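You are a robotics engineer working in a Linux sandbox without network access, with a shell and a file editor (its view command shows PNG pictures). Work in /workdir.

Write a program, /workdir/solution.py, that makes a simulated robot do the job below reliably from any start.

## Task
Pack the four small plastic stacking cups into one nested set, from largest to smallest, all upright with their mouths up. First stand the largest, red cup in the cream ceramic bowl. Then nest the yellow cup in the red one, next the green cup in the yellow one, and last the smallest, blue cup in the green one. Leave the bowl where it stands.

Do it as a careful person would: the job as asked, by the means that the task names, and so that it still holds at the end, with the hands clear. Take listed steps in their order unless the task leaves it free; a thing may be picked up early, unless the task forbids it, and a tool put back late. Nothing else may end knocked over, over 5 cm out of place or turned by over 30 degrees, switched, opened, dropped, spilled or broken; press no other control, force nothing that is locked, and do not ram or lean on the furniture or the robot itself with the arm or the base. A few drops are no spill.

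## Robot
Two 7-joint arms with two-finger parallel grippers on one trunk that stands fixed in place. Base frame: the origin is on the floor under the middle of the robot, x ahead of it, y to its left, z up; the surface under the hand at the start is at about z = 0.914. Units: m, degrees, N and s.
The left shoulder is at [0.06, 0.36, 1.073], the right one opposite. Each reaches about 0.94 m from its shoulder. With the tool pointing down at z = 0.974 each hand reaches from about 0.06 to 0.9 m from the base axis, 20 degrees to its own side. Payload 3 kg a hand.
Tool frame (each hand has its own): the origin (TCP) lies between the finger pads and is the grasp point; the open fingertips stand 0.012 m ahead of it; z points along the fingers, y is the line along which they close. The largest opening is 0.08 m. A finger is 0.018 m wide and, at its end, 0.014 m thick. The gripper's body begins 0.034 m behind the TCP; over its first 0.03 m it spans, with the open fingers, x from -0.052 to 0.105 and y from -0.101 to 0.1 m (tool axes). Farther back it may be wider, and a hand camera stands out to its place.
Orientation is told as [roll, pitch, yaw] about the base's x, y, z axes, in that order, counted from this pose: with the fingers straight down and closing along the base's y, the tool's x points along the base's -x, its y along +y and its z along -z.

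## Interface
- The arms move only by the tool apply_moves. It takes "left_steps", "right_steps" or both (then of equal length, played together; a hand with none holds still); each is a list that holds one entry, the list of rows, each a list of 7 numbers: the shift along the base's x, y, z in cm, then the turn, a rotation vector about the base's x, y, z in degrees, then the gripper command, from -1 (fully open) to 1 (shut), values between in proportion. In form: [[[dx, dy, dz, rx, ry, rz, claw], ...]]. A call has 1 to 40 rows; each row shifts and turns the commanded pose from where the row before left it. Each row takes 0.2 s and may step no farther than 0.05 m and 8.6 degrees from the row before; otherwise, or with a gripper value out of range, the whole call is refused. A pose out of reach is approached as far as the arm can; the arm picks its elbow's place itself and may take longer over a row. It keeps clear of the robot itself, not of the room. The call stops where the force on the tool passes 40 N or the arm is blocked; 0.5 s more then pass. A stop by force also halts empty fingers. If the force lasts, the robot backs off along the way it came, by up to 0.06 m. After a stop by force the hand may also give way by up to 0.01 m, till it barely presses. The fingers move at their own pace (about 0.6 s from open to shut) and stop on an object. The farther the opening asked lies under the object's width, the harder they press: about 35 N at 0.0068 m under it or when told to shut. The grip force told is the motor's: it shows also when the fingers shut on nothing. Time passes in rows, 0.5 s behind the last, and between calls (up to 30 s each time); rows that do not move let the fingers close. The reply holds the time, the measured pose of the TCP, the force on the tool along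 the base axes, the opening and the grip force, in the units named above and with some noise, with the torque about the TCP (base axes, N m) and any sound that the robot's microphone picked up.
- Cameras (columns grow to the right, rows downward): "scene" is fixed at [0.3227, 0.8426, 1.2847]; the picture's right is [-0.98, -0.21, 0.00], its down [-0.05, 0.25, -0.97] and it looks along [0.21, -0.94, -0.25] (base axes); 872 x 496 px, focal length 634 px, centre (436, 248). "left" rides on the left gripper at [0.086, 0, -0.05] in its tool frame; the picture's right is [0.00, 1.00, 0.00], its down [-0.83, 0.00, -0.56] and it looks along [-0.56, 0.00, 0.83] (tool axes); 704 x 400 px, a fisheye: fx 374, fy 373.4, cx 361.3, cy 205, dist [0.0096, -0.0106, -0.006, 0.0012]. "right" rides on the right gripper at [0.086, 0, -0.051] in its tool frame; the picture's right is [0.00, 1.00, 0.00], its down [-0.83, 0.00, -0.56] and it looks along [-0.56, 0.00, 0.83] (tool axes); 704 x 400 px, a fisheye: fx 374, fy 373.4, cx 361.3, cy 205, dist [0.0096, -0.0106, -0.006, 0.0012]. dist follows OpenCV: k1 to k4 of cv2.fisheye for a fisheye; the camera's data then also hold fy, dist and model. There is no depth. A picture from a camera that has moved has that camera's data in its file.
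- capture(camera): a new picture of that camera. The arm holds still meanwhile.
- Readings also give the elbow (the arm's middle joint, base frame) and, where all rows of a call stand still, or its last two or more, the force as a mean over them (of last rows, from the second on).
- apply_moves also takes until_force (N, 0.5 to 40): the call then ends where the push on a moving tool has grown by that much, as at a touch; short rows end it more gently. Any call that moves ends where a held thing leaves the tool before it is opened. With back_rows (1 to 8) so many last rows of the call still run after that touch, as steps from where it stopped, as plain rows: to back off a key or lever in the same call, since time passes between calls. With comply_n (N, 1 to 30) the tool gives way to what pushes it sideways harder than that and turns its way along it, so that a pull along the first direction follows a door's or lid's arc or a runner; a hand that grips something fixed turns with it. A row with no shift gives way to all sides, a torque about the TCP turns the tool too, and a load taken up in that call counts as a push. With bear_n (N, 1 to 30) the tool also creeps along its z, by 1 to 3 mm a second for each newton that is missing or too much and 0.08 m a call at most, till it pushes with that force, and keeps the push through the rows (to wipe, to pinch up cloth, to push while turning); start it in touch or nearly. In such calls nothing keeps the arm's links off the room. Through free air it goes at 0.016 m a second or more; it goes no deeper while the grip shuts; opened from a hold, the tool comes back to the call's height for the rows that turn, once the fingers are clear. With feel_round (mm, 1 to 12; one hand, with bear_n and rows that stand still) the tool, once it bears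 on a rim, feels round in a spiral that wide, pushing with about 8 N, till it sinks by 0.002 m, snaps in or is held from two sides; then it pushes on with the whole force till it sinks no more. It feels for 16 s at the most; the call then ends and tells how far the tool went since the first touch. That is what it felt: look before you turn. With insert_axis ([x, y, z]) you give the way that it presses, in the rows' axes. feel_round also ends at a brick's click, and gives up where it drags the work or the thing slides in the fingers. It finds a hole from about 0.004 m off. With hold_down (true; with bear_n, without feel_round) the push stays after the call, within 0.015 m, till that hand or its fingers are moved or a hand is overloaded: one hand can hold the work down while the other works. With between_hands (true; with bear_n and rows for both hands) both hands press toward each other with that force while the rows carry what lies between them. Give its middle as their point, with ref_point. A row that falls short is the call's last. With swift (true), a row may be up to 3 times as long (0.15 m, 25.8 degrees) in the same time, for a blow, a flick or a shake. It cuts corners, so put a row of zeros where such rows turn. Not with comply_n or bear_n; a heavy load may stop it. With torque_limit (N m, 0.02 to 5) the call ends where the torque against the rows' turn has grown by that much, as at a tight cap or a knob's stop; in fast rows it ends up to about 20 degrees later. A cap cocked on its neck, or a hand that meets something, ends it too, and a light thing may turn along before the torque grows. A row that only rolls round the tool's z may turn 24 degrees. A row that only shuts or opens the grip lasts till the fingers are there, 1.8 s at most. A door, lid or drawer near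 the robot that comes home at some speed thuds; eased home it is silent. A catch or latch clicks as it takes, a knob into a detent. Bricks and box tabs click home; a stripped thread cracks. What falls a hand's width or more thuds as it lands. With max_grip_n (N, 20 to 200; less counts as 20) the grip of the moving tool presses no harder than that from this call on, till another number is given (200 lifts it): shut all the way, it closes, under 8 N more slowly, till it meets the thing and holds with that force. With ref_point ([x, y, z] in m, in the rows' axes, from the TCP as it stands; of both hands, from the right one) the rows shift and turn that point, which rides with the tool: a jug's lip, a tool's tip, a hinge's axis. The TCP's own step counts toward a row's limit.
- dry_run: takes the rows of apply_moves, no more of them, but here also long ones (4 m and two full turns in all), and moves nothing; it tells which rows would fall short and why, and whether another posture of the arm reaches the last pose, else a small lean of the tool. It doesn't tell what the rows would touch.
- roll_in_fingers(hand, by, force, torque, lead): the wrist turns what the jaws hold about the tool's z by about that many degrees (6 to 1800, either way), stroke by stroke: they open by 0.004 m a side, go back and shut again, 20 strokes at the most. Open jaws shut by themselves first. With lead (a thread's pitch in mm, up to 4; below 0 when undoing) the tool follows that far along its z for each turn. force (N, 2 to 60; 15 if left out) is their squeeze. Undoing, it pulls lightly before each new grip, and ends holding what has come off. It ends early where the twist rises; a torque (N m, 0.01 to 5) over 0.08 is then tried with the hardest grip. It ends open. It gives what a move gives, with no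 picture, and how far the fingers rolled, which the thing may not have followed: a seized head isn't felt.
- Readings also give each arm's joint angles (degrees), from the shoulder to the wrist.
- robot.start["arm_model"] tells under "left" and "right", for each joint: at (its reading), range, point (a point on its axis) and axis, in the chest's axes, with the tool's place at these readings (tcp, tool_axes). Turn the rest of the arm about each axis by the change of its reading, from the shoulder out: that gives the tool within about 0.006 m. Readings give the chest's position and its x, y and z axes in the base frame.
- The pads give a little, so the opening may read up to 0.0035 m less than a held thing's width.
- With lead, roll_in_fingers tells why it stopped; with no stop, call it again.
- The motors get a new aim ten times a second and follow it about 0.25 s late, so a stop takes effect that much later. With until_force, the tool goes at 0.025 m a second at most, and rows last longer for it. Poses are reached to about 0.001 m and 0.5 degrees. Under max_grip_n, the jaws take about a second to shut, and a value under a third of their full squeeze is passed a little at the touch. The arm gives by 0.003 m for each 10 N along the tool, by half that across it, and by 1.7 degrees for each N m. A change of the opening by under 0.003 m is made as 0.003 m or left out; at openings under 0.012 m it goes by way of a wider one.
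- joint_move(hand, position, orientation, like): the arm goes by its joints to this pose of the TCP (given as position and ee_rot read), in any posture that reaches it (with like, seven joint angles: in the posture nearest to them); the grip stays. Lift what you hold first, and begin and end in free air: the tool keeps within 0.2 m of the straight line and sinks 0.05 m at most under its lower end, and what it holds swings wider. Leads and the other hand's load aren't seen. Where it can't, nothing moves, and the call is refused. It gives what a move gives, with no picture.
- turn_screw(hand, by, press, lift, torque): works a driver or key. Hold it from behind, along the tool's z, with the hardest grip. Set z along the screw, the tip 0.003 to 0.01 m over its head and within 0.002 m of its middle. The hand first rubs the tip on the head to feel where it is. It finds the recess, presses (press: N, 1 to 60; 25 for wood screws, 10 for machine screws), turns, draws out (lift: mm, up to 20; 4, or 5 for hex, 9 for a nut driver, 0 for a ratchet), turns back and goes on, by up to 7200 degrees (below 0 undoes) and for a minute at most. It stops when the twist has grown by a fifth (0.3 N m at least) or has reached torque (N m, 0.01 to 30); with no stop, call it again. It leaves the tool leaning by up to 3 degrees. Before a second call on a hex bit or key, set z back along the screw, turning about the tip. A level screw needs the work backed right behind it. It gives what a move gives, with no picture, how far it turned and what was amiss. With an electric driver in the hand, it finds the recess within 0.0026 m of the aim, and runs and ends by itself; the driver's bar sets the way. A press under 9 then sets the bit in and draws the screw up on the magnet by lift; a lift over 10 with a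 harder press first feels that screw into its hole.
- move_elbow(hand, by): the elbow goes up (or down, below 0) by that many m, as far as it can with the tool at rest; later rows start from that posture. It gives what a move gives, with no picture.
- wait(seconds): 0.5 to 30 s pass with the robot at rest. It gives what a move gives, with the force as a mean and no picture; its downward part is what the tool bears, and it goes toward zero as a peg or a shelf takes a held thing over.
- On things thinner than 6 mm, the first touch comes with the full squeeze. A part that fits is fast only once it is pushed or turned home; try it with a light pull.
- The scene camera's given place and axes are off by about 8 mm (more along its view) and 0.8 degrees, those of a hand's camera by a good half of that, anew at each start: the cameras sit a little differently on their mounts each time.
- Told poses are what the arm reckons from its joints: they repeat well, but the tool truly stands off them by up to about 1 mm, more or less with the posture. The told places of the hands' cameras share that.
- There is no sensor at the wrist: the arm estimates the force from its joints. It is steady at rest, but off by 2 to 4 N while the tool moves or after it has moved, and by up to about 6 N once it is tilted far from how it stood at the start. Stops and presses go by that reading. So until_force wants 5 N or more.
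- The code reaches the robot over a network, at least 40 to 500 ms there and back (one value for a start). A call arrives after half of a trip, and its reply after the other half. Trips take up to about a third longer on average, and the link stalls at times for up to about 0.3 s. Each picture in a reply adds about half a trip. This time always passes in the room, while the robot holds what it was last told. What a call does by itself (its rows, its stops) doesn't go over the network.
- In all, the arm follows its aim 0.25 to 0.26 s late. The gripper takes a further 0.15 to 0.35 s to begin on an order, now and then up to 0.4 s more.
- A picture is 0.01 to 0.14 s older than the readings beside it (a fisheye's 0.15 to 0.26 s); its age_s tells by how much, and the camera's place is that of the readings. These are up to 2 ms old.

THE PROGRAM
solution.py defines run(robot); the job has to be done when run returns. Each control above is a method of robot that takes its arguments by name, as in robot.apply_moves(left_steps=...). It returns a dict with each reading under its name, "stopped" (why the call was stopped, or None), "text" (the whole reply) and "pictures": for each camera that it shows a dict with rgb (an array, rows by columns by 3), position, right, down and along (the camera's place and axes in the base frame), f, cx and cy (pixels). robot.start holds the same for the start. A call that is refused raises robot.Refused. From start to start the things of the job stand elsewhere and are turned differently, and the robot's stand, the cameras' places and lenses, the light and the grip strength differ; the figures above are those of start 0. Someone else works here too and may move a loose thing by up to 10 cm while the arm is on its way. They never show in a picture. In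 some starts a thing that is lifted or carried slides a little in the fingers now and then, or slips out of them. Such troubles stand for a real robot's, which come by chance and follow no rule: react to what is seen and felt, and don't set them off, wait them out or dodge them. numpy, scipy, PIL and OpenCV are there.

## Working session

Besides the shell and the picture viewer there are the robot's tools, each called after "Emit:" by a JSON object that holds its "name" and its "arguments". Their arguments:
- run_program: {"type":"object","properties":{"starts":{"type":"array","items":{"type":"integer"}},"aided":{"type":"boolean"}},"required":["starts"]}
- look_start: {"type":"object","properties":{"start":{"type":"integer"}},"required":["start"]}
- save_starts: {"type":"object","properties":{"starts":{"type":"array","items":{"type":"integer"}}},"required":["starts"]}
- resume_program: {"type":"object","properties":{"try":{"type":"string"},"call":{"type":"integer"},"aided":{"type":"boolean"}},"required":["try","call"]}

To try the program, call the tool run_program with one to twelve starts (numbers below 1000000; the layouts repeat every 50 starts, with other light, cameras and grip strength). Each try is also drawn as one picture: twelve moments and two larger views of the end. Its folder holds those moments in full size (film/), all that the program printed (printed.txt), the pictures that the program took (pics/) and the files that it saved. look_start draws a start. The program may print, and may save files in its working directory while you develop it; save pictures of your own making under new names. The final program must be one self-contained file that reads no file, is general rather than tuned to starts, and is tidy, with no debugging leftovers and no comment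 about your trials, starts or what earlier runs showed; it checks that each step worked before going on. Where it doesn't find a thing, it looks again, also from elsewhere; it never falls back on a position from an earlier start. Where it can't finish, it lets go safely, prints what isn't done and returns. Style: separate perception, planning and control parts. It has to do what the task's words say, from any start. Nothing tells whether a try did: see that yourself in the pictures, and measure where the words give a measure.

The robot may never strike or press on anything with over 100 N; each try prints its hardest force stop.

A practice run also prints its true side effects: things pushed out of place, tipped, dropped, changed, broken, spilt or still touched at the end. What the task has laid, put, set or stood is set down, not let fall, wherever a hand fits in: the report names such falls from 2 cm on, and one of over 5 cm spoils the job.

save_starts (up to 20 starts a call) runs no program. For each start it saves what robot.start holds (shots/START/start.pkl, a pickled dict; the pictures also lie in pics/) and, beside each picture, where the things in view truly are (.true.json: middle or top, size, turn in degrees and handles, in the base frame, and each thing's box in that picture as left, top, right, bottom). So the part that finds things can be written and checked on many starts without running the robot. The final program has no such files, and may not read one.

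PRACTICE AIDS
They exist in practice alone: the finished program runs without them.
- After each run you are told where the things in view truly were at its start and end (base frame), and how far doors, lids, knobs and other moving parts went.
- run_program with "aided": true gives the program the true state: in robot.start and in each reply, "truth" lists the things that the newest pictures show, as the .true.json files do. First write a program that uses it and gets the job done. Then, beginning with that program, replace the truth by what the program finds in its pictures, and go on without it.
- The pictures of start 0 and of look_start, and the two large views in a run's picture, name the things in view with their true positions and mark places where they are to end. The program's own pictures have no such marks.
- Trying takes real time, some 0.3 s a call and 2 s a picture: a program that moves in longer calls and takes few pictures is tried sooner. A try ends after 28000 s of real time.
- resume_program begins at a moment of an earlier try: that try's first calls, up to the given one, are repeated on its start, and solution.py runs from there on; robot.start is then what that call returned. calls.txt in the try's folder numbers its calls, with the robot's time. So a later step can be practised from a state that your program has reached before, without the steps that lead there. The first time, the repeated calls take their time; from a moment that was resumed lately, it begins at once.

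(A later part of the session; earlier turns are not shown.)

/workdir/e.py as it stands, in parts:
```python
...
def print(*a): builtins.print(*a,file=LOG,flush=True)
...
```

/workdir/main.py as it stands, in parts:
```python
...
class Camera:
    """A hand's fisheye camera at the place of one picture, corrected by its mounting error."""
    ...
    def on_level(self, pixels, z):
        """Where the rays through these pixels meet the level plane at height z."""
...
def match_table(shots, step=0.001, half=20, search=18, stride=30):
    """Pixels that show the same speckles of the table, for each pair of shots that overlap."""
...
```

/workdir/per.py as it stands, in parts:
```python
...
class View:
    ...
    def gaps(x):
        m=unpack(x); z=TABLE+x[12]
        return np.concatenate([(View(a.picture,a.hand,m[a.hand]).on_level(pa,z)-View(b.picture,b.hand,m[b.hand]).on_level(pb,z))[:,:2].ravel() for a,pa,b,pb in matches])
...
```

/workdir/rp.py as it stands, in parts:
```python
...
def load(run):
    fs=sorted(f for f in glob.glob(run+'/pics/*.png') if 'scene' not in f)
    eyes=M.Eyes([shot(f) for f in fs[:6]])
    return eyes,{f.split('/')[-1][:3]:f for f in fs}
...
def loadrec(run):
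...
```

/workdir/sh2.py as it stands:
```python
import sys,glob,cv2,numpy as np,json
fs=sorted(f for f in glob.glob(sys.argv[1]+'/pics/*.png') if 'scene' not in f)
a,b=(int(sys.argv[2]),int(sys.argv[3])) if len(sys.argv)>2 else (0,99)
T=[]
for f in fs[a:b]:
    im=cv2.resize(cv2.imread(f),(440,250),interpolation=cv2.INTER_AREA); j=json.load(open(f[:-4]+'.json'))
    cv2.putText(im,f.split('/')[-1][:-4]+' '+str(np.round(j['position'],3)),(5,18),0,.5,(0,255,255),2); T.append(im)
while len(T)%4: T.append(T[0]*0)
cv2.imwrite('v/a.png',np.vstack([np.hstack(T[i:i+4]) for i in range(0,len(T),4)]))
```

View /workdir/v/a.png

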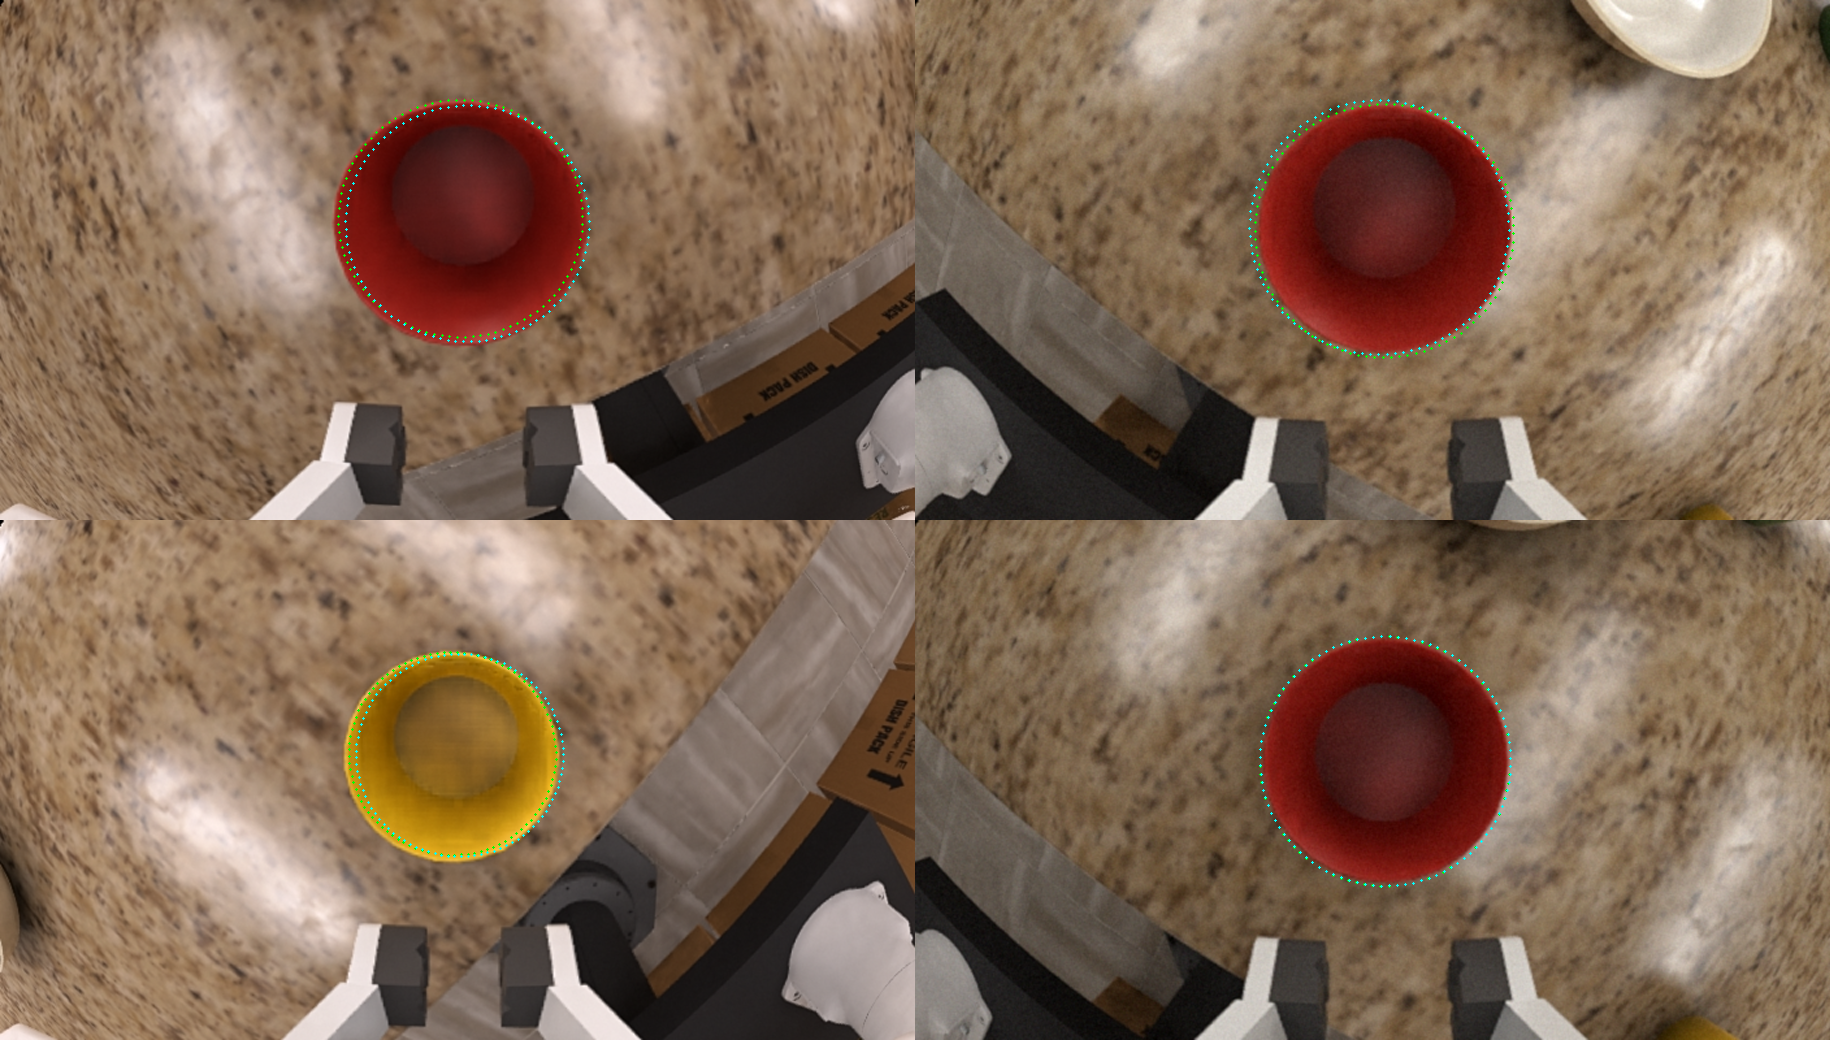

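```bash
cd /workdir && cat > d163b.py <<'E'
import rp,main as M,numpy as np,cv2,sys
np.set_printoptions(precision=4,suppress=True,linewidth=200)
eyes,S,R=rp.loadrec(sys.argv[1])
print(eyes.mounts)
m=M.match_table(S[:6])
idx={id(s):i for i,s in enumerate(S)}
for (a,pa),(b,pb) in m:
    g0=(M.Camera(a.picture,np.zeros(6)).on_level(pa,M.TABLE)-M.Camera(b.picture,np.zeros(6)).on_level(pb,M.TABLE))[:,:2]*1e3
    g=(M.Camera(a.picture,eyes.mounts[a.hand]).on_level(pa,M.TABLE)-M.Camera(b.picture,eyes.mounts[b.hand]).on_level(pb,M.TABLE))[:,:2]*1e3
    print(idx[id(a)],idx[id(b)],len(pa),'raw',np.median(g0,0).round(1),'res med',np.median(g,0).round(2),'rms',np.median(np.hypot(*g.T)).round(2))
for s in S[:8]: print(s.hand,{k:v for k,v in s.picture.items() if k in('f','fy','cx','cy','age_s','dist','position')})
E
python3 d163b.py runs/019_start163; python3 sh2.py runs/019_start163 0 8
cat > mounts.py <<'E'
import glob,pickle,rp,numpy as np,sys,os
np.set_printoptions(precision=1,suppress=True,linewidth=200)
for r in sorted(glob.glob('runs/01[4569]_*')):
    try: e,S,R=rp.loadrec(r)
    except Exception as x: print(r,'ERR',x); continue
    print(r[5:].ljust(16),*(np.concatenate([e.mounts[h][:3]*1e3,e.mounts[h][3:]*1e3]) for h in('left','right')),len(e.bare_table))
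E
python3 mounts.py
```

```text
{'left': array([-0.0015,  0.001 , -0.0137, -0.0044,  0.007 , -0.0047]), 'right': array([ 0.0028, -0.0037,  0.0006, -0.01  ,  0.0009,  0.0094])}
0 1 46 raw [ 1.5 10.3] res med [-0.68 -0.93] rms 2.26
0 2 86 raw [ 1.3 -1.9] res med [-0.14  0.99] rms 1.08
0 3 49 raw [-6.3  7.8] res med [-1.43  0.11] rms 2.65
0 4 131 raw [-2.2 -6.5] res med [-0.29  0.25] rms 0.85
0 5 57 raw [-0.3  2.4] res med [ 0.03 -0.22] rms 2.23
1 2 9 raw [ -0.4 -11.7] res med [ 4.72 -0.56] rms 4.82
1 3 83 raw [-8.  -2.8] res med [-0.42  0.53] rms 0.74
1 4 2 raw [ -5.1 -17.2] res med [ 4.65 -2.16] rms 5.13
1 5 173 raw [-2.6 -7.3] res med [0.2  0.12] rms 0.89
2 3 9 raw [-8.1 11. ] res med [-5.42  0.98] rms 5.55
2 4 82 raw [-3.6 -4.7] res med [-0.24 -0.82] rms 1.04
2 5 12 raw [-1.5  1.5] res med [-0.22  1.62] rms 3.01
3 4 25 raw [  5.3 -15. ] res med [ 1.06 -1.29] rms 2.29
3 5 90 raw [ 5.9 -4.2] res med [ 1.11 -0.04] rms 1.13
4 5 27 raw [ 1.3 10.1] res med [0.1  0.99] rms 2.22
left {'position': [0.4762, 0.1425, 1.2828], 'f': 374.0, 'cx': 361.3, 'cy': 205.0, 'fy': 373.4, 'dist': [0.0096, -0.0106, -0.006, 0.0012], 'age_s': 0.249}
right {'position': [0.3957, -0.336, 1.3409], 'f': 374.0, 'cx': 361.3, 'cy': 205.0, 'fy': 373.4, 'dist': [0.0096, -0.0106, -0.006, 0.0012], 'age_s': 0.234}
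left {'position': [0.6199, 0.3574, 1.3006], 'f': 374.0, 'cx': 361.3, 'cy': 205.0, 'fy': 373.4, 'dist': [0.0096, -0.0106, -0.006, 0.0012], 'age_s': 0.233}
right {'position': [0.6195, -0.3572, 1.2998], 'f': 374.0, 'cx': 361.3, 'cy': 205.0, 'fy': 373.4, 'dist': [0.0096, -0.0106, -0.006, 0.0012], 'age_s': 0.241}
left {'position': [0.7502, 0.2704, 1.2913], 'f': 374.0, 'cx': 361.3, 'cy': 205.0, 'fy': 373.4, 'dist': [0.0096, -0.0106, -0.006, 0.0012], 'age_s': 0.226}
right {'position': [0.7483, -0.2705, 1.2907], 'f': 374.0, 'cx': 361.3, 'cy': 205.0, 'fy': 373.4, 'dist': [0.0096, -0.0106, -0.006, 0.0012], 'age_s': 0.223}
left {'position': [0.6688, 0.0481, 1.1396], 'f': 374.0, 'cx': 361.3, 'cy': 205.0, 'fy': 373.4, 'dist': [0.0096, -0.0106, -0.006, 0.0012], 'age_s': 0.227}
left {'position': [0.6981, 0.0333, 1.2536], 'f': 374.0, 'cx': 361.3, 'cy': 205.0, 'fy': 373.4, 'dist': [0.0096, -0.0106, -0.006, 0.0012], 'age_s': 0.244}
014_start10      [  3.3   1.6   0.7 -10.4  -8.2   5.8] [-5.9 -2.9  0.5 -2.6 -0.9  1.8] 662
014_start11      [ 1.6 -3.7 -0.4  5.4 -4.9 -2.9] [ 1.3  1.  -5.9 -5.7  6.5 -6.5] 1218
014_start12      [-6.8 -0.3 -3.5  8.9  7.6 -6.7] [-0.6  0.5  3.3 -4.7 -9.5 -2.7] 1303
014_start14      [ 4.6  2.6 -2.5  5.7 -3.9  2.8] [-4.4  1.5  1.2  3.1 -3.4  5.7] 1116
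014_start15      [-0.7  3.4 -0.2  5.5  2.3  4.4] [ 2.5  6.1  7.6  3.1 -1.3  5.7] 909
014_start16      [ 1.6 -3.2  4.1 -5.7  7.9 -5. ] [  2.2  -1.3  -4.    3.6   3.4 -11.9] 863
014_start17      [-2.6  3.  11.8 -1.6  4.2 -0.3] [  1.7  -5.2   3.6 -10.2  -3.3  -4.8] 1197
014_start18      [-0.4 -1.9 -1.7 -6.4  1.5  3.7] [ -2.3  -0.3   0.1   3.1   7.7 -10.8] 888
014_start27      [ 0.3 -0.5  9.2  7.4  6.4 -0.5] [ 3.1  1.6  9.2 -5.3  0.2  4.3] 917
014_start38      [-2.8  1.4  6.  -1.8  0.1  3.5] [ 6.5  1.3 10.5  4.3 -0.7 -4.9] 968
014_start5       [-1.8 -0.5  1.  -2.8  0.3  1.9] [ 0.8 -0.1 -5.6  3.3  6.1  8. ] 853
014_start9       [-0.3  3.3 -2.1 -6.4  1.7  4.1] [-1.5  0.7  0.9 -7.9 -2.4 11.1] 956
015_start21      [-5.6  0.4 -5.7 -4.8  6.4  2.8] [-0.4 -2.3  6.3  4.5  7.5 -2.4] 747
015_start22      [-1.5  0.3 -3.9 -2.  -6.9  2.4] [ 4.5  3.6  6.2 -9.3 -1.6 -3.6] 892
015_start23      [ 0.7  3.4 -2.1  4.2 -6.2 -1.5] [ 3.7  0.5  2.5 -8.4  8.   9.3] 1142
015_start24      [ 5.8 -1.9  0.9 -1.2  2.9  6.1] [-1.8 -1.9  0.4 -7.1  2.8  9.9] 729
015_start25      [-0.1 -1.7  2.1 -7.4 -0.5 -0.5] [-2.1 -2.3 -0.4 -1.1  1.9  6.6] 765
015_start26      [  0.9  -0.1  -9.9  -0.2  -6.5 -18.2] [ 5.5  0.9  0.8  8.7  7.4 12.3] 465
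015_start28      [ 2.5 -3.9 -0.5 -6.1  0.1  2.6] [ 3.1  0.6 -4.4  1.3  7.1 -1. ] 1149
015_start29      [ 4.  -4.4 10.2  4.4  7.8 -0.3] [-2.   3.1 -2.5  0.4  4.5 -7.1] 944
015_start30      [ 1.2 -0.7 -6.6  1.3 -7.2  7.5] [ 4.  -0.7  9.9  4.   2.3  5.1] 1115
015_start31      [-0.7  0.5  6.  -9.3  4.2  9.5] [  1.7   4.7 -13.   -5.   -7.7   5.8] 928
015_start32      [ 0.3  2.4  4.1 -3.5  8.5  7.7] [-3.7 -5.8  3.7 -1.9 -4.6 -4.9] 973
015_start33      [ 2.8 -0.5  6.8  2.3  5.  -3.4] [ 5.   0.2 -7.3  0.   2.3 -9.9] 974
016_start35      [-2.5  2.2 -1.4 -1.3 -4.  -1.4] [ 6.   3.4 -6.5  0.5 -5.8  2.9] 1023
016_start36      [ 3.8  0.1 -2.9 -9.3 -0.8 -4.1] [1.2 4.5 7.6 4.3 2.2 5.2] 1009
016_start37      [ 0.2  0.7  0.6  3.6 11.5 -2.8] [ 1.6  4.6  6.5  4.6 -0.8 -5.5] 989
016_start50      [ 1.7  2.3  2.3  3.7 -0.8  9. ] [-3.3 -2.   4.6 -5.  -4.4  1.1] 1136
016_start51      [ 3.3 -1.   2.1 -2.1 -4.4  1.7] [ 2.2 -3.   2.7 -7.1 -3.2 -9.9] 864
016_start55      [ 1.5  0.6 -4.2 -3.7  8.  -7.8] [-1.9  1.3  1.5 -6.5 -2.   1.3] 925
016_start56      [ 4.   2.3  5.7 -5.1  2.7  2.9] [-1.8 -1.7  5.6 -1.2 -8.3  5.9] 1097
016_start57      [ 6.2  0.9 -0.4  8.3 10.7  0.5] [-1.2 -1.9  0.5  1.3 -4.2  2.3] 910
016_start70      [ 5.3 -3.2 -9.8  9.5 -6.8 -0.8] [ 5.   0.1  5.4 -0.9 -9.3  1.1] 1156
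016_start77      [ 5.6 -1.3  1.3  5.6 -2.1  0.9] [ 1.7  2.4 -1.6 -9.8  3.4 -0.7] 1098
016_start88      [ 1.1 -1.3  6.7  0.6 -6.4 -2.4] [ 1.7  0.4 -1.8 -1.6  1.1 10.2] 1175
016_start89      [ 2.9  0.2  0.5 -2.3 -5.9 -4. ] [ 3.6 -1.6  2.4 -5.  -1.  -3.8] 695
019_start152     [ 0.8  1.4 -0.6  3.6 -3.9 -2.9] [-2.2 -1.9  8.3  2.5 -1.1  0.9] 951
019_start153     [ 3.3 -5.3  0.6  4.5  1.1 -8.1] [ 5.5  4.2 -7.5 -1.1 -3.4 -4.5] 750
019_start154     [  1.6  -1.   -3.   -0.2   0.3 -14.7] [ 1.6  2.1 -5.6  2.7  0.3  2.5] 1001
019_start158     [ 5.6 -0.2  3.   1.1 -5.5  7.4] [ 0.2 -6.2  1.2 -1.3 -3.9  4.6] 936
019_start163     [ -1.5   1.  -13.7  -4.4   7.   -4.7] [  2.8  -3.7   0.6 -10.    0.9   9.4] 881
019_start169     [-2.  -2.5 -5.9 -2.7  0.9 -2.1] [3.1 7.1 6.6 8.5 0.1 8.7] 1055
019_start184     [-0.5 -0.1 -0.   2.4  1.5  1. ] [ 5.2 -1.1 -2.   1.   7.   2.5] 861
019_start206     [ 1.9  5.7 -2.8 -1.6  0.3 -4.6] [ 2.9 -0.2 -6.9  2.7  1.9  4. ] 1138
019_start215     [-0.4  1.9  5.7 -3.4 -0.8  4.7] [ 3.5  3.2 -7.9  0.6  3.8  6.6] 898
019_start227     [ 0.6  2.8 -4.9  8.8  1.6 -6.3] [ 2.3 -4.6 -5.9  4.6 -0.   4. ] 847
019_start238     [-0.1  1.6 10.6 -6.5  1.   1.7] [ 1.4  0.8  0.9  5.1 -0.   2.2] 1075
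019_start239     [ -3.3  -5.1  -7.    1.7 -14.4   0. ] [-0.7  1.9  2.9  4.  -6.3  1.4] 535
```

View /workdir/v/a.png

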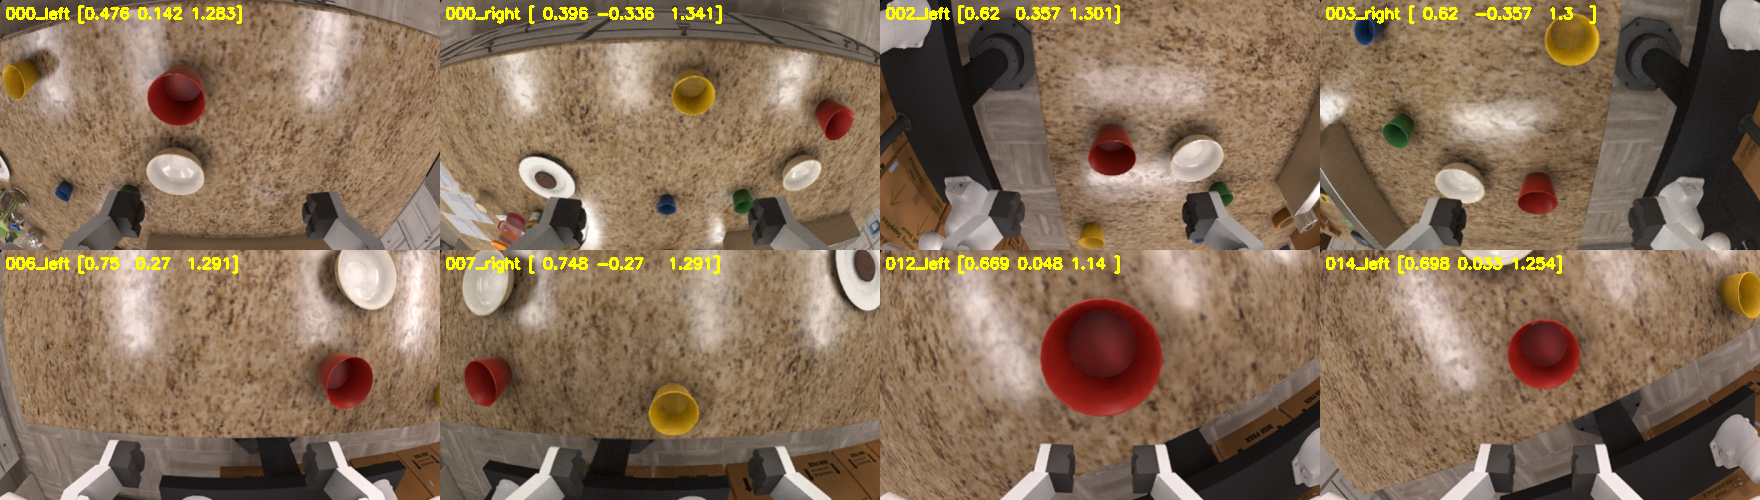

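```bash
cd /workdir && cat > cal2.py <<'E'
import glob,pickle,rp,numpy as np,sys,os,main as M
from scipy.optimize import least_squares
np.set_printoptions(precision=1,suppress=True,linewidth=220)
def cam(p,m):
    c=M.Camera(p,m[:6]); c.focal=c.focal*(1+m[6]); c.centre=c.centre+m[7:9]; c.dist=c.dist+[m[9],0,0,0]; return c
def getm(r):
    f=r+'/match.pkl'
    if not os.path.exists(f):
        e,S,R=rp.loadrec(r); m=M.match_table(S[:6])
        strip=lambda s:s._replace(picture={**s.picture,'rgb':np.zeros((400,704,0),np.uint8)})
        pickle.dump([((strip(a),pa),(strip(b),pb)) for (a,pa),(b,pb) in m],open(f,'wb'))
    return pickle.load(open(f,'rb'))
def fit(matches,extra):
    likely=np.tile([0.004]*3+[0.008]*3+extra,2)
    def mis(g,scale,pri=True):
        g=g*likely; mo=dict(zip(M.SIDES,g.reshape(2,-1))); gaps=[]
        for m in matches:
            a,b=(cam(s.picture,mo[s.hand]).on_level(p,M.TABLE) for s,p in m)
            gaps.append((a-b)[:,:2].ravel()/scale)
        return np.concatenate(gaps+([0.5*g/np.maximum(likely,1e-12)] if pri else []))
    g=np.zeros(20)
    for sc in (0.003,0.0007): g=least_squares(mis,g,loss='cauchy',args=(sc,)).x
    res=np.hypot(*mis(g,1e-3,False).reshape(-1,2).T)
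    return (g*likely).reshape(2,-1),np.median(res),np.percentile(res,90)
if __name__=='__main__':
  for r in sorted(glob.glob('runs/019_*'))+['runs/015_start31','runs/015_start26','runs/014_start17']:
    m=getm(r); print(r)
    for nm,ex in (('mount',[0,0,0,0]),('+f',[.01,0,0,0]),('+f c',[.01,3,3,0]),('+f c k',[.01,3,3,.01])):
        g,a,b=fit(m,ex); print('  ',nm.ljust(8),'%.2f %.2f'%(a,b),*(x*[1e3,1e3,1e3,1e3,1e3,1e3,100,1,1,1e3] for x in g))
E
python3 cal2.py
```

```text
runs/019_start152
   mount    0.50 1.10 [ 0.8  1.4 -0.6  3.6 -3.9 -2.9  0.   0.   0.   0. ] [-2.2 -1.9  8.3  2.5 -1.1  0.9  0.   0.   0.   0. ]
   +f       0.46 1.04 [ 0.5  1.3  2.6  3.5 -3.2 -3.2 -0.6 -0.  -0.   0. ] [-2.7 -1.7 12.8  3.3 -0.2  1.1 -0.9  0.   0.   0. ]
   +f c     0.44 1.03 [ 0.3  0.7  3.8  7.8 -7.6 -3.1 -0.8 -1.7 -1.9  0. ] [-2.6 -1.9 12.6  5.2  4.9  1.4 -0.8  2.  -0.9  0. ]
   +f c k   0.40 1.01 [ 0.3  0.2  2.8  7.  -7.2 -3.1 -0.5 -1.5 -2.1 -2.7] [-2.9 -2.8  9.5  4.2  2.9  1.3  0.   1.  -1.3 -6.6]
runs/019_start153
   mount    0.65 1.51 [ 3.3 -5.3  0.6  4.5  1.1 -8.1 -0.  -0.   0.  -0. ] [ 5.5  4.2 -7.5 -1.1 -3.4 -4.5  0.   0.   0.   0. ]
   +f       0.55 1.53 [ 3.4 -5.3  4.   4.8  1.  -8.8 -0.6  0.  -0.  -0. ] [ 5.   4.2 -0.7 -0.5 -2.4 -4.5 -1.3  0.   0.   0. ]
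   +f c     0.55 1.53 [ 3.7 -5.5  5.1  7.9  3.  -8.7 -0.8  0.9 -1.2 -0. ] [ 5.2  3.9 -0.7  2.5  6.7 -3.7 -1.2  3.4 -1.4  0. ]
   +f c k   0.51 1.36 [ 3.9 -6.9  3.1  8.1  4.6 -7.7 -0.1  1.7 -2.4 -7.3] [ 4.9  2.3 -7.2  1.2  5.7 -4.   0.3  2.9 -2.4 -9.1]
runs/019_start154
   mount    0.57 1.55 [  1.6  -1.   -3.   -0.2   0.3 -14.7   0.    0.    0.   -0. ] [ 1.6  2.1 -5.6  2.7  0.3  2.5  0.   0.   0.   0. ]
   +f       0.57 1.57 [  1.6  -0.9  -2.9  -0.2   0.3 -14.7   0.    0.    0.    0. ] [ 1.5  2.1 -6.   2.7  0.4  2.4  0.1  0.   0.   0. ]
   +f c     0.50 1.48 [  1.3  -1.   -2.8   1.   -6.8 -15.   -0.   -2.9  -0.5   0. ] [ 2.   1.5 -4.1  7.3 13.9  2.8 -0.3  5.3 -2.1  0. ]
   +f c k   0.51 1.44 [  1.4  -1.6  -5.2  -0.1  -6.4 -14.9   0.6  -2.7  -0.7  -4.6] [ 1.9  1.4 -3.9  7.5 14.2  2.8 -0.3  5.4 -2.2 -0.5]
runs/019_start158
   mount    0.47 1.25 [ 5.6 -0.2  3.   1.1 -5.5  7.4  0.  -0.  -0.   0. ] [ 0.2 -6.2  1.2 -1.3 -3.9  4.6  0.   0.   0.   0. ]
   +f       0.45 1.27 [ 5.6 -0.1  0.6  1.1 -5.5  7.5  0.5  0.   0.   0. ] [ 0.3 -6.3  0.4 -1.5 -4.   4.5  0.2  0.   0.   0. ]
   +f c     0.42 1.24 [ 5.7 -1.   1.3  5.6 -6.7  7.5  0.3 -0.4 -2.3  0. ] [ 0.2 -6.1  0.6 -2.  -4.2  4.6  0.1 -0.1  0.3  0. ]
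   +f c k   0.41 1.21 [ 5.7 -1.2  0.3  5.6 -7.   7.7  0.6 -0.5 -2.5 -1.3] [ 0.2 -6.5 -0.9 -2.4 -3.8  4.6  0.5  0.1  0.1 -3.2]
runs/019_start163
   mount    1.13 3.26 [ -1.5   1.  -13.7  -4.4   7.   -4.7   0.   -0.   -0.    0. ] [  2.8  -3.7   0.6 -10.    0.9   9.4   0.    0.    0.    0. ]
   +f       0.94 3.41 [ -3.9   0.  -29.8  -7.   11.2  -2.8   3.   -0.    0.    0. ] [  1.8  -4.   -5.9 -10.4   3.    9.9   1.4   0.    0.    0. ]
   +f c     0.87 3.51 [ -5.1   1.3 -34.4 -15.7  -9.3  -3.6   3.7  -8.7   4.1   0. ] [ 1.9 -4.  -5.8 -9.6  6.4 10.2  1.5  1.4 -0.3  0. ]
   +f c k   0.93 2.61 [ -3.9   3.4 -17.6  -7.4   2.   -3.6   0.1  -3.5   2.9  15.6] [  1.7  -8.5  -6.9 -12.7   9.9   5.5   2.1   2.4  -2.8 -21.8]
runs/019_start169
   mount    1.10 2.84 [-2.  -2.5 -5.9 -2.7  0.9 -2.1  0.  -0.  -0.   0. ] [3.1 7.1 6.6 8.5 0.1 8.7 0.  0.  0.  0. ]
   +f       0.93 3.02 [ -1.8  -4.5 -15.5  -6.9   0.7  -1.7   1.7   0.   -0.   -0. ] [ 3.7  6.8  2.9  7.5 -1.2  9.7  0.7  0.   0.   0. ]
   +f c     0.95 2.66 [ -2.   -4.9 -15.7  -3.4  -4.8  -1.5   1.7  -2.1  -1.6   0. ] [ 4.7  7.5 -1.3 -1.3  4.   8.9  1.6  2.9  3.8  0. ]
   +f c k   0.95 2.77 [ -1.6  -5.7 -15.5  -4.7  -5.6  -0.9   1.9  -2.1  -1.7  -5.4] [4.6 7.4 0.3 0.8 2.6 8.7 1.2 2.2 3.  1.5]
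runs/019_start184
   mount    0.82 3.17 [-0.5 -0.1 -0.   2.4  1.5  1.   0.   0.   0.  -0. ] [ 5.2 -1.1 -2.   1.   7.   2.5  0.   0.   0.   0. ]
   +f       0.81 3.17 [-0.5 -0.2 -0.7  2.3  1.4  1.   0.1  0.  -0.  -0. ] [ 5.2 -1.  -3.5  1.2  6.9  2.4  0.3  0.   0.   0. ]
   +f c     0.65 2.93 [-1.2 -1.9  0.  11.5 -5.3 -0.1  0.  -3.1 -4.6  0. ] [ 5.3 -1.1 -1.9  2.  12.2  3.5 -0.   2.1 -0.4  0. ]
   +f c k   0.69 2.51 [-0.7 -4.1 -2.1  9.8 -5.9 -0.   0.8 -2.9 -5.7 -9.3] [ 5.3 -1.7 -2.6  1.4 12.   4.3  0.1  2.1 -0.7 -1.9]
runs/019_start206
   mount    0.41 1.01 [ 1.9  5.7 -2.8 -1.6  0.3 -4.6 -0.   0.   0.  -0. ] [ 2.9 -0.2 -6.9  2.7  1.9  4.   0.   0.   0.   0. ]
   +f       0.37 1.02 [ 1.8  5.8 -6.5 -1.5  0.4 -4.3  0.7  0.   0.   0. ] [ 2.9 -0.1 -7.8  2.9  2.   3.9  0.2  0.   0.   0. ]
   +f c     0.35 1.00 [ 2.   5.3 -5.3  0.8  4.8 -4.1  0.5  1.8 -1.2 -0. ] [ 2.9 -0.3 -7.4  3.2  3.3  3.9  0.1  0.5 -0.2  0. ]
   +f c k   0.35 1.00 [ 2.   5.3 -5.3  0.8  4.7 -4.1  0.5  1.8 -1.2 -0.2] [ 2.9 -0.5 -8.2  2.9  3.5  3.9  0.3  0.5 -0.4 -1.5]
runs/019_start215
   mount    0.69 1.83 [-0.4  1.9  5.7 -3.4 -0.8  4.7 -0.   0.   0.  -0. ] [ 3.5  3.2 -7.9  0.6  3.8  6.6  0.   0.   0.   0. ]
   +f       0.63 1.82 [-0.5  1.8 -0.6 -3.8 -0.7  4.8  1.1 -0.   0.  -0. ] [ 3.5  3.1 -7.1  0.5  3.9  6.4 -0.1  0.   0.   0. ]
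   +f c     0.64 1.76 [-0.7  1.4 -0.6 -1.3 -9.9  4.8  1.1 -3.6 -1.3  0. ] [ 3.5  3.3 -7.3 -0.8  2.8  6.5 -0.1 -0.4  0.6  0. ]
   +f c k   0.65 1.63 [ -0.3   0.2  -2.5  -3.3 -10.8   4.8   1.7  -3.6  -1.5  -6.1] [  3.6   2.9 -10.1  -2.2   2.9   6.9   0.6  -0.2   0.7  -3.6]
runs/019_start227
   mount    0.51 1.14 [ 0.6  2.8 -4.9  8.8  1.6 -6.3  0.   0.  -0.   0. ] [ 2.3 -4.6 -5.9  4.6 -0.   4.   0.   0.   0.   0. ]
   +f       0.49 1.05 [-0.2  2.7 -9.7  8.5  3.2 -6.2  1.  -0.   0.  -0. ] [ 2.4 -4.5 -7.5  4.5 -0.2  4.   0.3  0.   0.   0. ]
   +f c     0.48 1.03 [ -0.4   2.9 -10.6   4.8  -2.6  -5.9   1.1  -2.3   1.4   0. ] [ 2.3 -4.7 -7.1  5.3 -1.5  3.9  0.3 -0.5 -0.4  0. ]
   +f c k   0.47 1.00 [-0.6  3.7 -5.8  6.7 -3.7 -5.9 -0.1 -2.9  1.5  7.4] [ 2.3 -5.1 -8.4  4.8  0.   3.9  0.6 -0.  -0.5 -2.6]
runs/019_start238
   mount    0.44 0.94 [-0.1  1.6 10.6 -6.5  1.   1.7 -0.   0.  -0.   0. ] [ 1.4  0.8  0.9  5.1 -0.   2.2  0.   0.   0.   0. ]
   +f       0.39 0.84 [-0.2  1.4  6.5 -6.9  0.8  2.   0.8  0.  -0.   0. ] [ 1.7  0.9 -2.5  5.  -0.5  2.1  0.7  0.   0.   0. ]
   +f c     0.35 0.85 [-0.3  1.3  5.9 -7.6 -2.2  2.   0.9 -1.2  0.2 -0. ] [ 1.8  1.8 -4.7  0.   3.8  2.2  1.1  1.7  2.5  0. ]
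   +f c k   0.33 0.78 [ 0.7  0.3  5.4 -8.1  0.5  2.4  1.3  0.5 -0.4 -6.6] [ 1.9  2.2 -2.6  1.4  3.7  2.2  0.5  1.8  2.3  3.7]
runs/019_start239
   mount    0.31 1.08 [ -3.3  -5.1  -7.    1.7 -14.4   0.   -0.    0.   -0.   -0. ] [-0.7  1.9  2.9  4.  -6.3  1.4  0.   0.   0.   0. ]
   +f       0.30 1.04 [ -3.6  -5.   -8.4   1.8 -13.9   0.1   0.3  -0.   -0.   -0. ] [-0.9  1.9  4.1  3.9 -6.   1.4 -0.2  0.   0.   0. ]
   +f c     0.30 1.02 [ -3.6  -5.6  -7.5   4.7 -15.6  -0.3   0.1  -0.6  -1.5   0. ] [-0.9  1.7  4.7  4.9 -5.   1.7 -0.3  0.3 -0.4  0. ]
   +f c k   0.26 0.98 [ -3.6  -5.6  -8.4   4.3 -16.3  -0.1   0.3  -0.9  -1.4  -0.2] [-1.3  1.   2.4  3.7 -5.3  1.4  0.3 -0.1 -0.6 -4.8]
runs/015_start31
   mount    0.71 1.60 [-0.7  0.5  6.  -9.3  4.2  9.5  0.  -0.  -0.  -0. ] [  1.7   4.7 -13.   -5.   -7.7   5.8   0.    0.    0.    0. ]
   +f       0.69 1.63 [-0.7  0.6  5.3 -9.2  4.2  9.5  0.1 -0.   0.  -0. ] [  1.7   4.7 -11.6  -5.   -7.6   5.7  -0.2   0.    0.    0. ]
   +f c     0.68 1.63 [-0.6 -0.2  6.4 -7.9 10.3  9.9 -0.1  2.4 -1.  -0. ] [  1.7   4.5 -11.   -4.3  -5.3   5.9  -0.4   0.9  -0.4   0. ]
   +f c k   0.67 1.64 [-0.7 -1.5  6.3 -7.4  7.6  9.6  0.1  1.2 -2.2 -4.4] [  1.5   3.  -13.5  -5.8  -4.    6.3   0.4   1.2  -1.   -6.8]
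runs/015_start26
   mount    0.45 1.53 [  0.9  -0.1  -9.9  -0.2  -6.5 -18.2  -0.    0.   -0.   -0. ] [ 5.5  0.9  0.8  8.7  7.4 12.3  0.   0.   0.   0. ]
   +f       0.40 1.52 [  0.8  -0.1  -9.5  -0.2  -6.3 -18.   -0.1   0.    0.    0. ] [ 6.   1.2 -3.9  9.1  6.5 12.3  0.9  0.   0.   0. ]
   +f c     0.40 1.56 [  1.2   0.1  -6.9   5.5   1.9 -18.3  -0.6   3.4  -1.8  -0. ] [ 6.1  0.7 -3.2 11.1  9.2 12.3  0.8  1.1 -1.1  0. ]
   +f c k   0.39 1.34 [  0.8   2.2  -5.4   8.1   7.9 -19.5  -1.1   5.1  -1.   14.6] [ 6.1  0.5 -3.2 11.  10.  12.1  0.8  1.4 -1.3 -0.4]
runs/014_start17
   mount    0.47 1.18 [-2.6  3.  11.8 -1.6  4.2 -0.3  0.   0.   0.  -0. ] [  1.7  -5.2   3.6 -10.2  -3.3  -4.8   0.    0.    0.    0. ]
   +f       0.46 1.19 [-2.4  2.9 12.1 -1.8  3.9 -0.4 -0.1  0.   0.  -0. ] [  1.8  -5.2   1.3 -10.2  -3.4  -4.8   0.4   0.    0.    0. ]
   +f c     0.40 1.17 [-2.8  4.3 11.7 -8.6  1.3 -1.4 -0.  -1.3  3.5  0. ] [  1.9  -4.9   1.  -11.4  -0.8  -4.2   0.5   1.1   0.6   0. ]
   +f c k   0.37 1.15 [-2.3  3.3  8.6 -8.3  1.  -1.2  0.8 -1.   2.6 -6.4] [  1.8  -5.4  -0.9 -12.2  -0.4  -4.5   0.9   1.1   0.6  -2.6]
```

```bash
cd /workdir && cat > cal3.py <<'E'
import glob,pickle,rp,numpy as np,sys,os,main as M,cv2
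from scipy.optimize import least_squares
from cal2 import getm
np.set_printoptions(precision=1,suppress=True,linewidth=220)
def key(s): return (s.hand,tuple(s.picture['position']))
for r in sys.argv[1:]:
    matches=getm(r); e,S,R=rp.loadrec(r); ks=[key(s) for s in S[:6]]
    likely=np.concatenate([np.tile([0.004]*3+[0.008]*3,2),np.tile([0.001]*3+[0.003]*3,6)])
    def mis(g,scale,pri=True):
        x=(g*likely).reshape(-1,6); gaps=[]
        for m in matches:
            a,b=(M.Camera(s.picture,x[s.hand=='right']*1 if False else x[int(s.hand=='right')]+x[2+ks.index(key(s))]).on_level(p,M.TABLE) for s,p in m)
            gaps.append((a-b)[:,:2].ravel()/scale)
        return np.concatenate(gaps+([g] if pri else []))
    g=np.zeros(48)
    for sc in (0.003,0.0007): g=least_squares(mis,g,loss='cauchy',args=(sc,)).x
    res=np.hypot(*mis(g,1e-3,False).reshape(-1,2).T)
    print(r,np.median(res),np.percentile(res,90)); print((g*likely).reshape(-1,6)*1e3)
    for s in S[:6]: print(s.hand,np.round(s.picture['right'],4),np.round(s.picture['down'],4),np.round(s.picture['along'],4))
E
python3 cal3.py runs/019_start163 runs/019_start169 runs/019_start184 runs/019_start238; cat runs/019_start163/calls.txt | head -12; cat runs/019_start163/pics/002_left.json
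```

```text
runs/019_start163 0.21012221413071044 0.6775240743987789
[[ 2.1  0.6 -6.3 -2.9 -1.7 -2. ]
 [-0.3 -1.8 -2.5 -6.9  6.3  4.4]
 [-0.3 -0.  -0.1  1.2 -1.7  0.1]
 [ 0.8  0.  -0.2  0.8  0.1 -1.6]
 [ 0.2 -0.6  0.9 -1.8 -0.1 -1.5]
 [-1.2 -0.3  0.2 -4.1 10.2  1.2]
 [ 0.2  0.8 -1.4 -0.1  6.2  0.9]
 [-0.   0.2 -0.2  0.1 -0.3  0.7]]
left [-0.  1.  0.] [ 0.8 -0.   0.6] [ 0.6  0.  -0.8]
right [-0.  1.  0.] [0.8 0.  0.6] [ 0.6  0.  -0.8]
left [ 1. -0.  0.] [-0.  -0.8  0.6] [ 0.  -0.6 -0.8]
right [-1. -0. -0.] [-0.   0.8  0.6] [ 0.   0.6 -0.8]
left [-0. -1. -0.] [-0.9 -0.   0.3] [-0.3  0.  -0.9]
right [-0. -1. -0.] [-0.9  0.   0.3] [-0.3  0.  -0.9]
runs/019_start169 0.20536579313602757 0.6348657735364137
[[-0.5 -0.2 -4.9  2.2 -2.7  1.1]
 [ 2.5  5.3  8.   4.6  1.   4.3]
 [-0.1  0.1  0.2 -0.6  1.   0.1]
 [ 0.9  0.3  0.   0.7 -0.3  1.3]
 [-0.5 -2.3  0.2 -0.5 -0.4 -2. ]
 [-0.3 -0.9  0.2 -1.1  4.  -1.3]
 [ 0.5  0.3 -0.7  1.8 -1.   2.5]
 [-0.1  0.4 -0.1  0.9 -1.2  0.5]]
left [ 0.  1. -0.] [ 0.8 -0.   0.6] [ 0.6 -0.  -0.8]
right [ 0.  1. -0.] [ 0.8 -0.   0.6] [ 0.6 -0.  -0.8]
left [ 1. -0.  0.] [-0.  -0.8  0.6] [-0.  -0.6 -0.8]
right [-1. -0.  0.] [-0.   0.8  0.6] [-0.   0.6 -0.8]
left [ 0. -1.  0.] [-0.9 -0.   0.3] [-0.3 -0.  -0.9]
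right [-0. -1. -0.] [-0.9  0.   0.3] [-0.3  0.  -0.9]
runs/019_start184 0.21295137299222416 0.6957769035437573
[[-0.8 -1.2  1.3  0.4  0.7  1.1]
 [ 5.  -0.3 -1.9  2.9  7.   2.2]
 [-0.   0.3  0.1  0.8  0.3 -3.3]
 [ 0.7 -0.2  0.1 -0.4 -1.   0.4]
 [-0.9 -0.8  0.2 -2.4 -2.3  0.4]
 [-0.6  0.  -0.4 -0.2  1.3 -0.8]
 [ 0.6  0.1 -0.3  0.8  1.7  1.6]
 [ 0.1  0.1  0.1  1.1  0.3  0.7]]
left [0. 1. 0.] [ 0.8 -0.   0.6] [ 0.6  0.  -0.8]
right [-0.  1.  0.] [0.8 0.  0.6] [ 0.6  0.  -0.8]
left [ 1.  0. -0.] [ 0.  -0.8  0.6] [-0.  -0.6 -0.8]
right [-1.  0.  0.] [0.  0.8 0.6] [ 0.   0.6 -0.8]
left [ 0. -1. -0.] [-0.9 -0.   0.3] [-0.3  0.  -0.9]
right [-0. -1. -0.] [-0.9  0.   0.3] [-0.3  0.  -0.9]
runs/019_start238 0.18364782026596968 0.5334059174875369
[[ 0.2  1.3 10.5 -7.4 -0.4  1.5]
 [ 1.2  0.1  0.8  3.5  1.1  0.5]
 [-0.   0.3  0.4  2.2 -0.3 -1. ]
 [ 0.6  0.   0.2 -0.3 -2.2 -1.2]
 [-0.4 -0.9 -0.1 -2.6 -0.3  0.4]
 [-0.6 -0.6 -0.1  0.3  1.2  0.4]
 [ 0.5  0.3 -0.1 -0.5  0.6  0.8]
 [ 0.1  0.6 -0.   0.4  0.6  0.7]]
left [0. 1. 0.] [ 0.8 -0.   0.6] [ 0.6  0.  -0.8]
right [-0.  1.  0.] [ 0.8 -0.   0.6] [ 0.6  0.  -0.8]
left [1. 0. 0.] [-0.  -0.8  0.6] [ 0.  -0.6 -0.8]
right [-1.  0.  0.] [0.  0.8 0.6] [-0.   0.6 -0.8]
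left [ 0. -1.  0.] [-0.9 -0.   0.3] [-0.3 -0.  -0.9]
right [ 0. -1. -0.] [-0.9 -0.   0.3] [-0.3  0.  -0.9]
1 3.0 s apply_moves
2 3.0 s capture
3 3.1 s capture
4 6.2 s apply_moves
5 6.3 s capture
6 6.3 s capture
7 13.2 s apply_moves
8 13.2 s dry_run
9 15.2 s apply_moves
10 15.2 s capture
11 16.6 s apply_moves
12 16.7 s capture
{"position": [0.6199, 0.3574, 1.3006], "right": [1.0, -0.0005, 0.0006], "down": [-0.0007, -0.8261, 0.5636], "along": [0.0002, -0.5636, -0.8261], "f": 374.0, "cx": 361.3, "cy": 205.0, "fy": 373.4, "dist": [0.0096, -0.0106, -0.006, 0.0012], "model": "fisheye", "age_s": 0.233}
```

```bash
cd /workdir && cat > cal4.py <<'E'
import glob,numpy as np,main as M,rp
from cal2 import getm
rows=[]
for r in sorted(glob.glob('runs/01[4569]_*')):
    L=[l.split() for l in open(r+'/calls.txt')]
    lat=np.mean([float(b[1])-float(a[1]) for a,b in zip(L,L[1:]) if b[3]=='capture' and a[3]=='apply_moves'])
    e,S,R=rp.loadrec(r); g=[]
    for m in getm(r):
        a,b=(M.Camera(s.picture,e.mounts[s.hand]).on_level(p,M.TABLE) for s,p in m); g.append(np.hypot(*(a-b)[:,:2].T))
    g=np.concatenate(g)*1e3
    rows.append((lat,np.median(g),np.percentile(g,90),np.mean([s.picture['age_s'] for s in S[2:6]]),r[5:]))
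for x in sorted(rows): print('lat %.2f med %.2f p90 %.2f age %.2f %s'%x)
E
python3 cal4.py
```

```text
lat 0.02 med 0.45 p90 1.53 age 0.20 015_start26
lat 0.04 med 0.70 p90 1.59 age 0.20 016_start70
lat 0.05 med 0.64 p90 1.46 age 0.20 015_start33
lat 0.05 med 0.67 p90 1.86 age 0.21 014_start5
lat 0.06 med 1.10 p90 2.84 age 0.21 019_start169
lat 0.06 med 0.52 p90 1.47 age 0.20 015_start21
lat 0.06 med 0.62 p90 1.28 age 0.20 016_start50
lat 0.06 med 0.67 p90 1.35 age 0.21 016_start36
lat 0.06 med 0.51 p90 1.10 age 0.19 014_start27
lat 0.07 med 1.13 p90 3.26 age 0.23 019_start163
lat 0.07 med 0.57 p90 1.13 age 0.18 014_start12
lat 0.07 med 0.69 p90 1.83 age 0.20 019_start215
lat 0.08 med 0.84 p90 1.95 age 0.20 015_start22
lat 0.08 med 0.89 p90 1.71 age 0.21 016_start37
lat 0.08 med 0.67 p90 1.83 age 0.20 016_start56
lat 0.09 med 0.70 p90 1.95 age 0.18 015_start32
lat 0.09 med 0.87 p90 1.75 age 0.18 015_start23
lat 0.10 med 0.47 p90 1.18 age 0.22 014_start17
lat 0.11 med 0.82 p90 3.17 age 0.22 019_start184
lat 0.11 med 0.66 p90 1.67 age 0.21 015_start25
lat 0.13 med 0.36 p90 1.42 age 0.19 016_start89
lat 0.14 med 0.57 p90 1.55 age 0.18 019_start154
lat 0.15 med 0.65 p90 1.51 age 0.20 019_start153
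lat 0.18 med 0.71 p90 1.60 age 0.19 015_start31
lat 0.19 med 0.52 p90 1.21 age 0.19 015_start28
lat 0.20 med 0.51 p90 1.14 age 0.18 019_start227
lat 0.20 med 0.36 p90 1.08 age 0.20 014_start15
lat 0.21 med 0.47 p90 1.25 age 0.23 019_start158
lat 0.22 med 0.41 p90 1.01 age 0.18 019_start206
lat 0.23 med 0.56 p90 1.14 age 0.20 015_start24
lat 0.23 med 0.44 p90 0.94 age 0.20 016_start51
lat 0.24 med 0.40 p90 0.99 age 0.20 016_start35
lat 0.25 med 0.40 p90 0.88 age 0.21 014_start14
lat 0.25 med 0.42 p90 0.99 age 0.21 014_start16
lat 0.25 med 0.44 p90 1.02 age 0.19 016_start55
lat 0.31 med 0.54 p90 1.19 age 0.19 014_start18
lat 0.32 med 0.35 p90 0.83 age 0.20 015_start29
lat 0.32 med 0.40 p90 0.77 age 0.19 016_start88
lat 0.33 med 0.43 p90 0.94 age 0.19 014_start38
lat 0.34 med 0.56 p90 1.22 age 0.20 014_start11
lat 0.35 med 0.31 p90 1.08 age 0.22 019_start239
lat 0.41 med 0.51 p90 1.20 age 0.23 014_start9
lat 0.42 med 0.44 p90 0.92 age 0.22 015_start30
lat 0.42 med 0.41 p90 0.79 age 0.22 016_start57
lat 0.47 med 0.53 p90 1.28 age 0.22 014_start10
lat 0.51 med 0.50 p90 1.10 age 0.19 019_start152
lat 0.52 med 0.44 p90 0.94 age 0.20 019_start238
lat 0.57 med 0.51 p90 1.17 age 0.21 016_start77
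```

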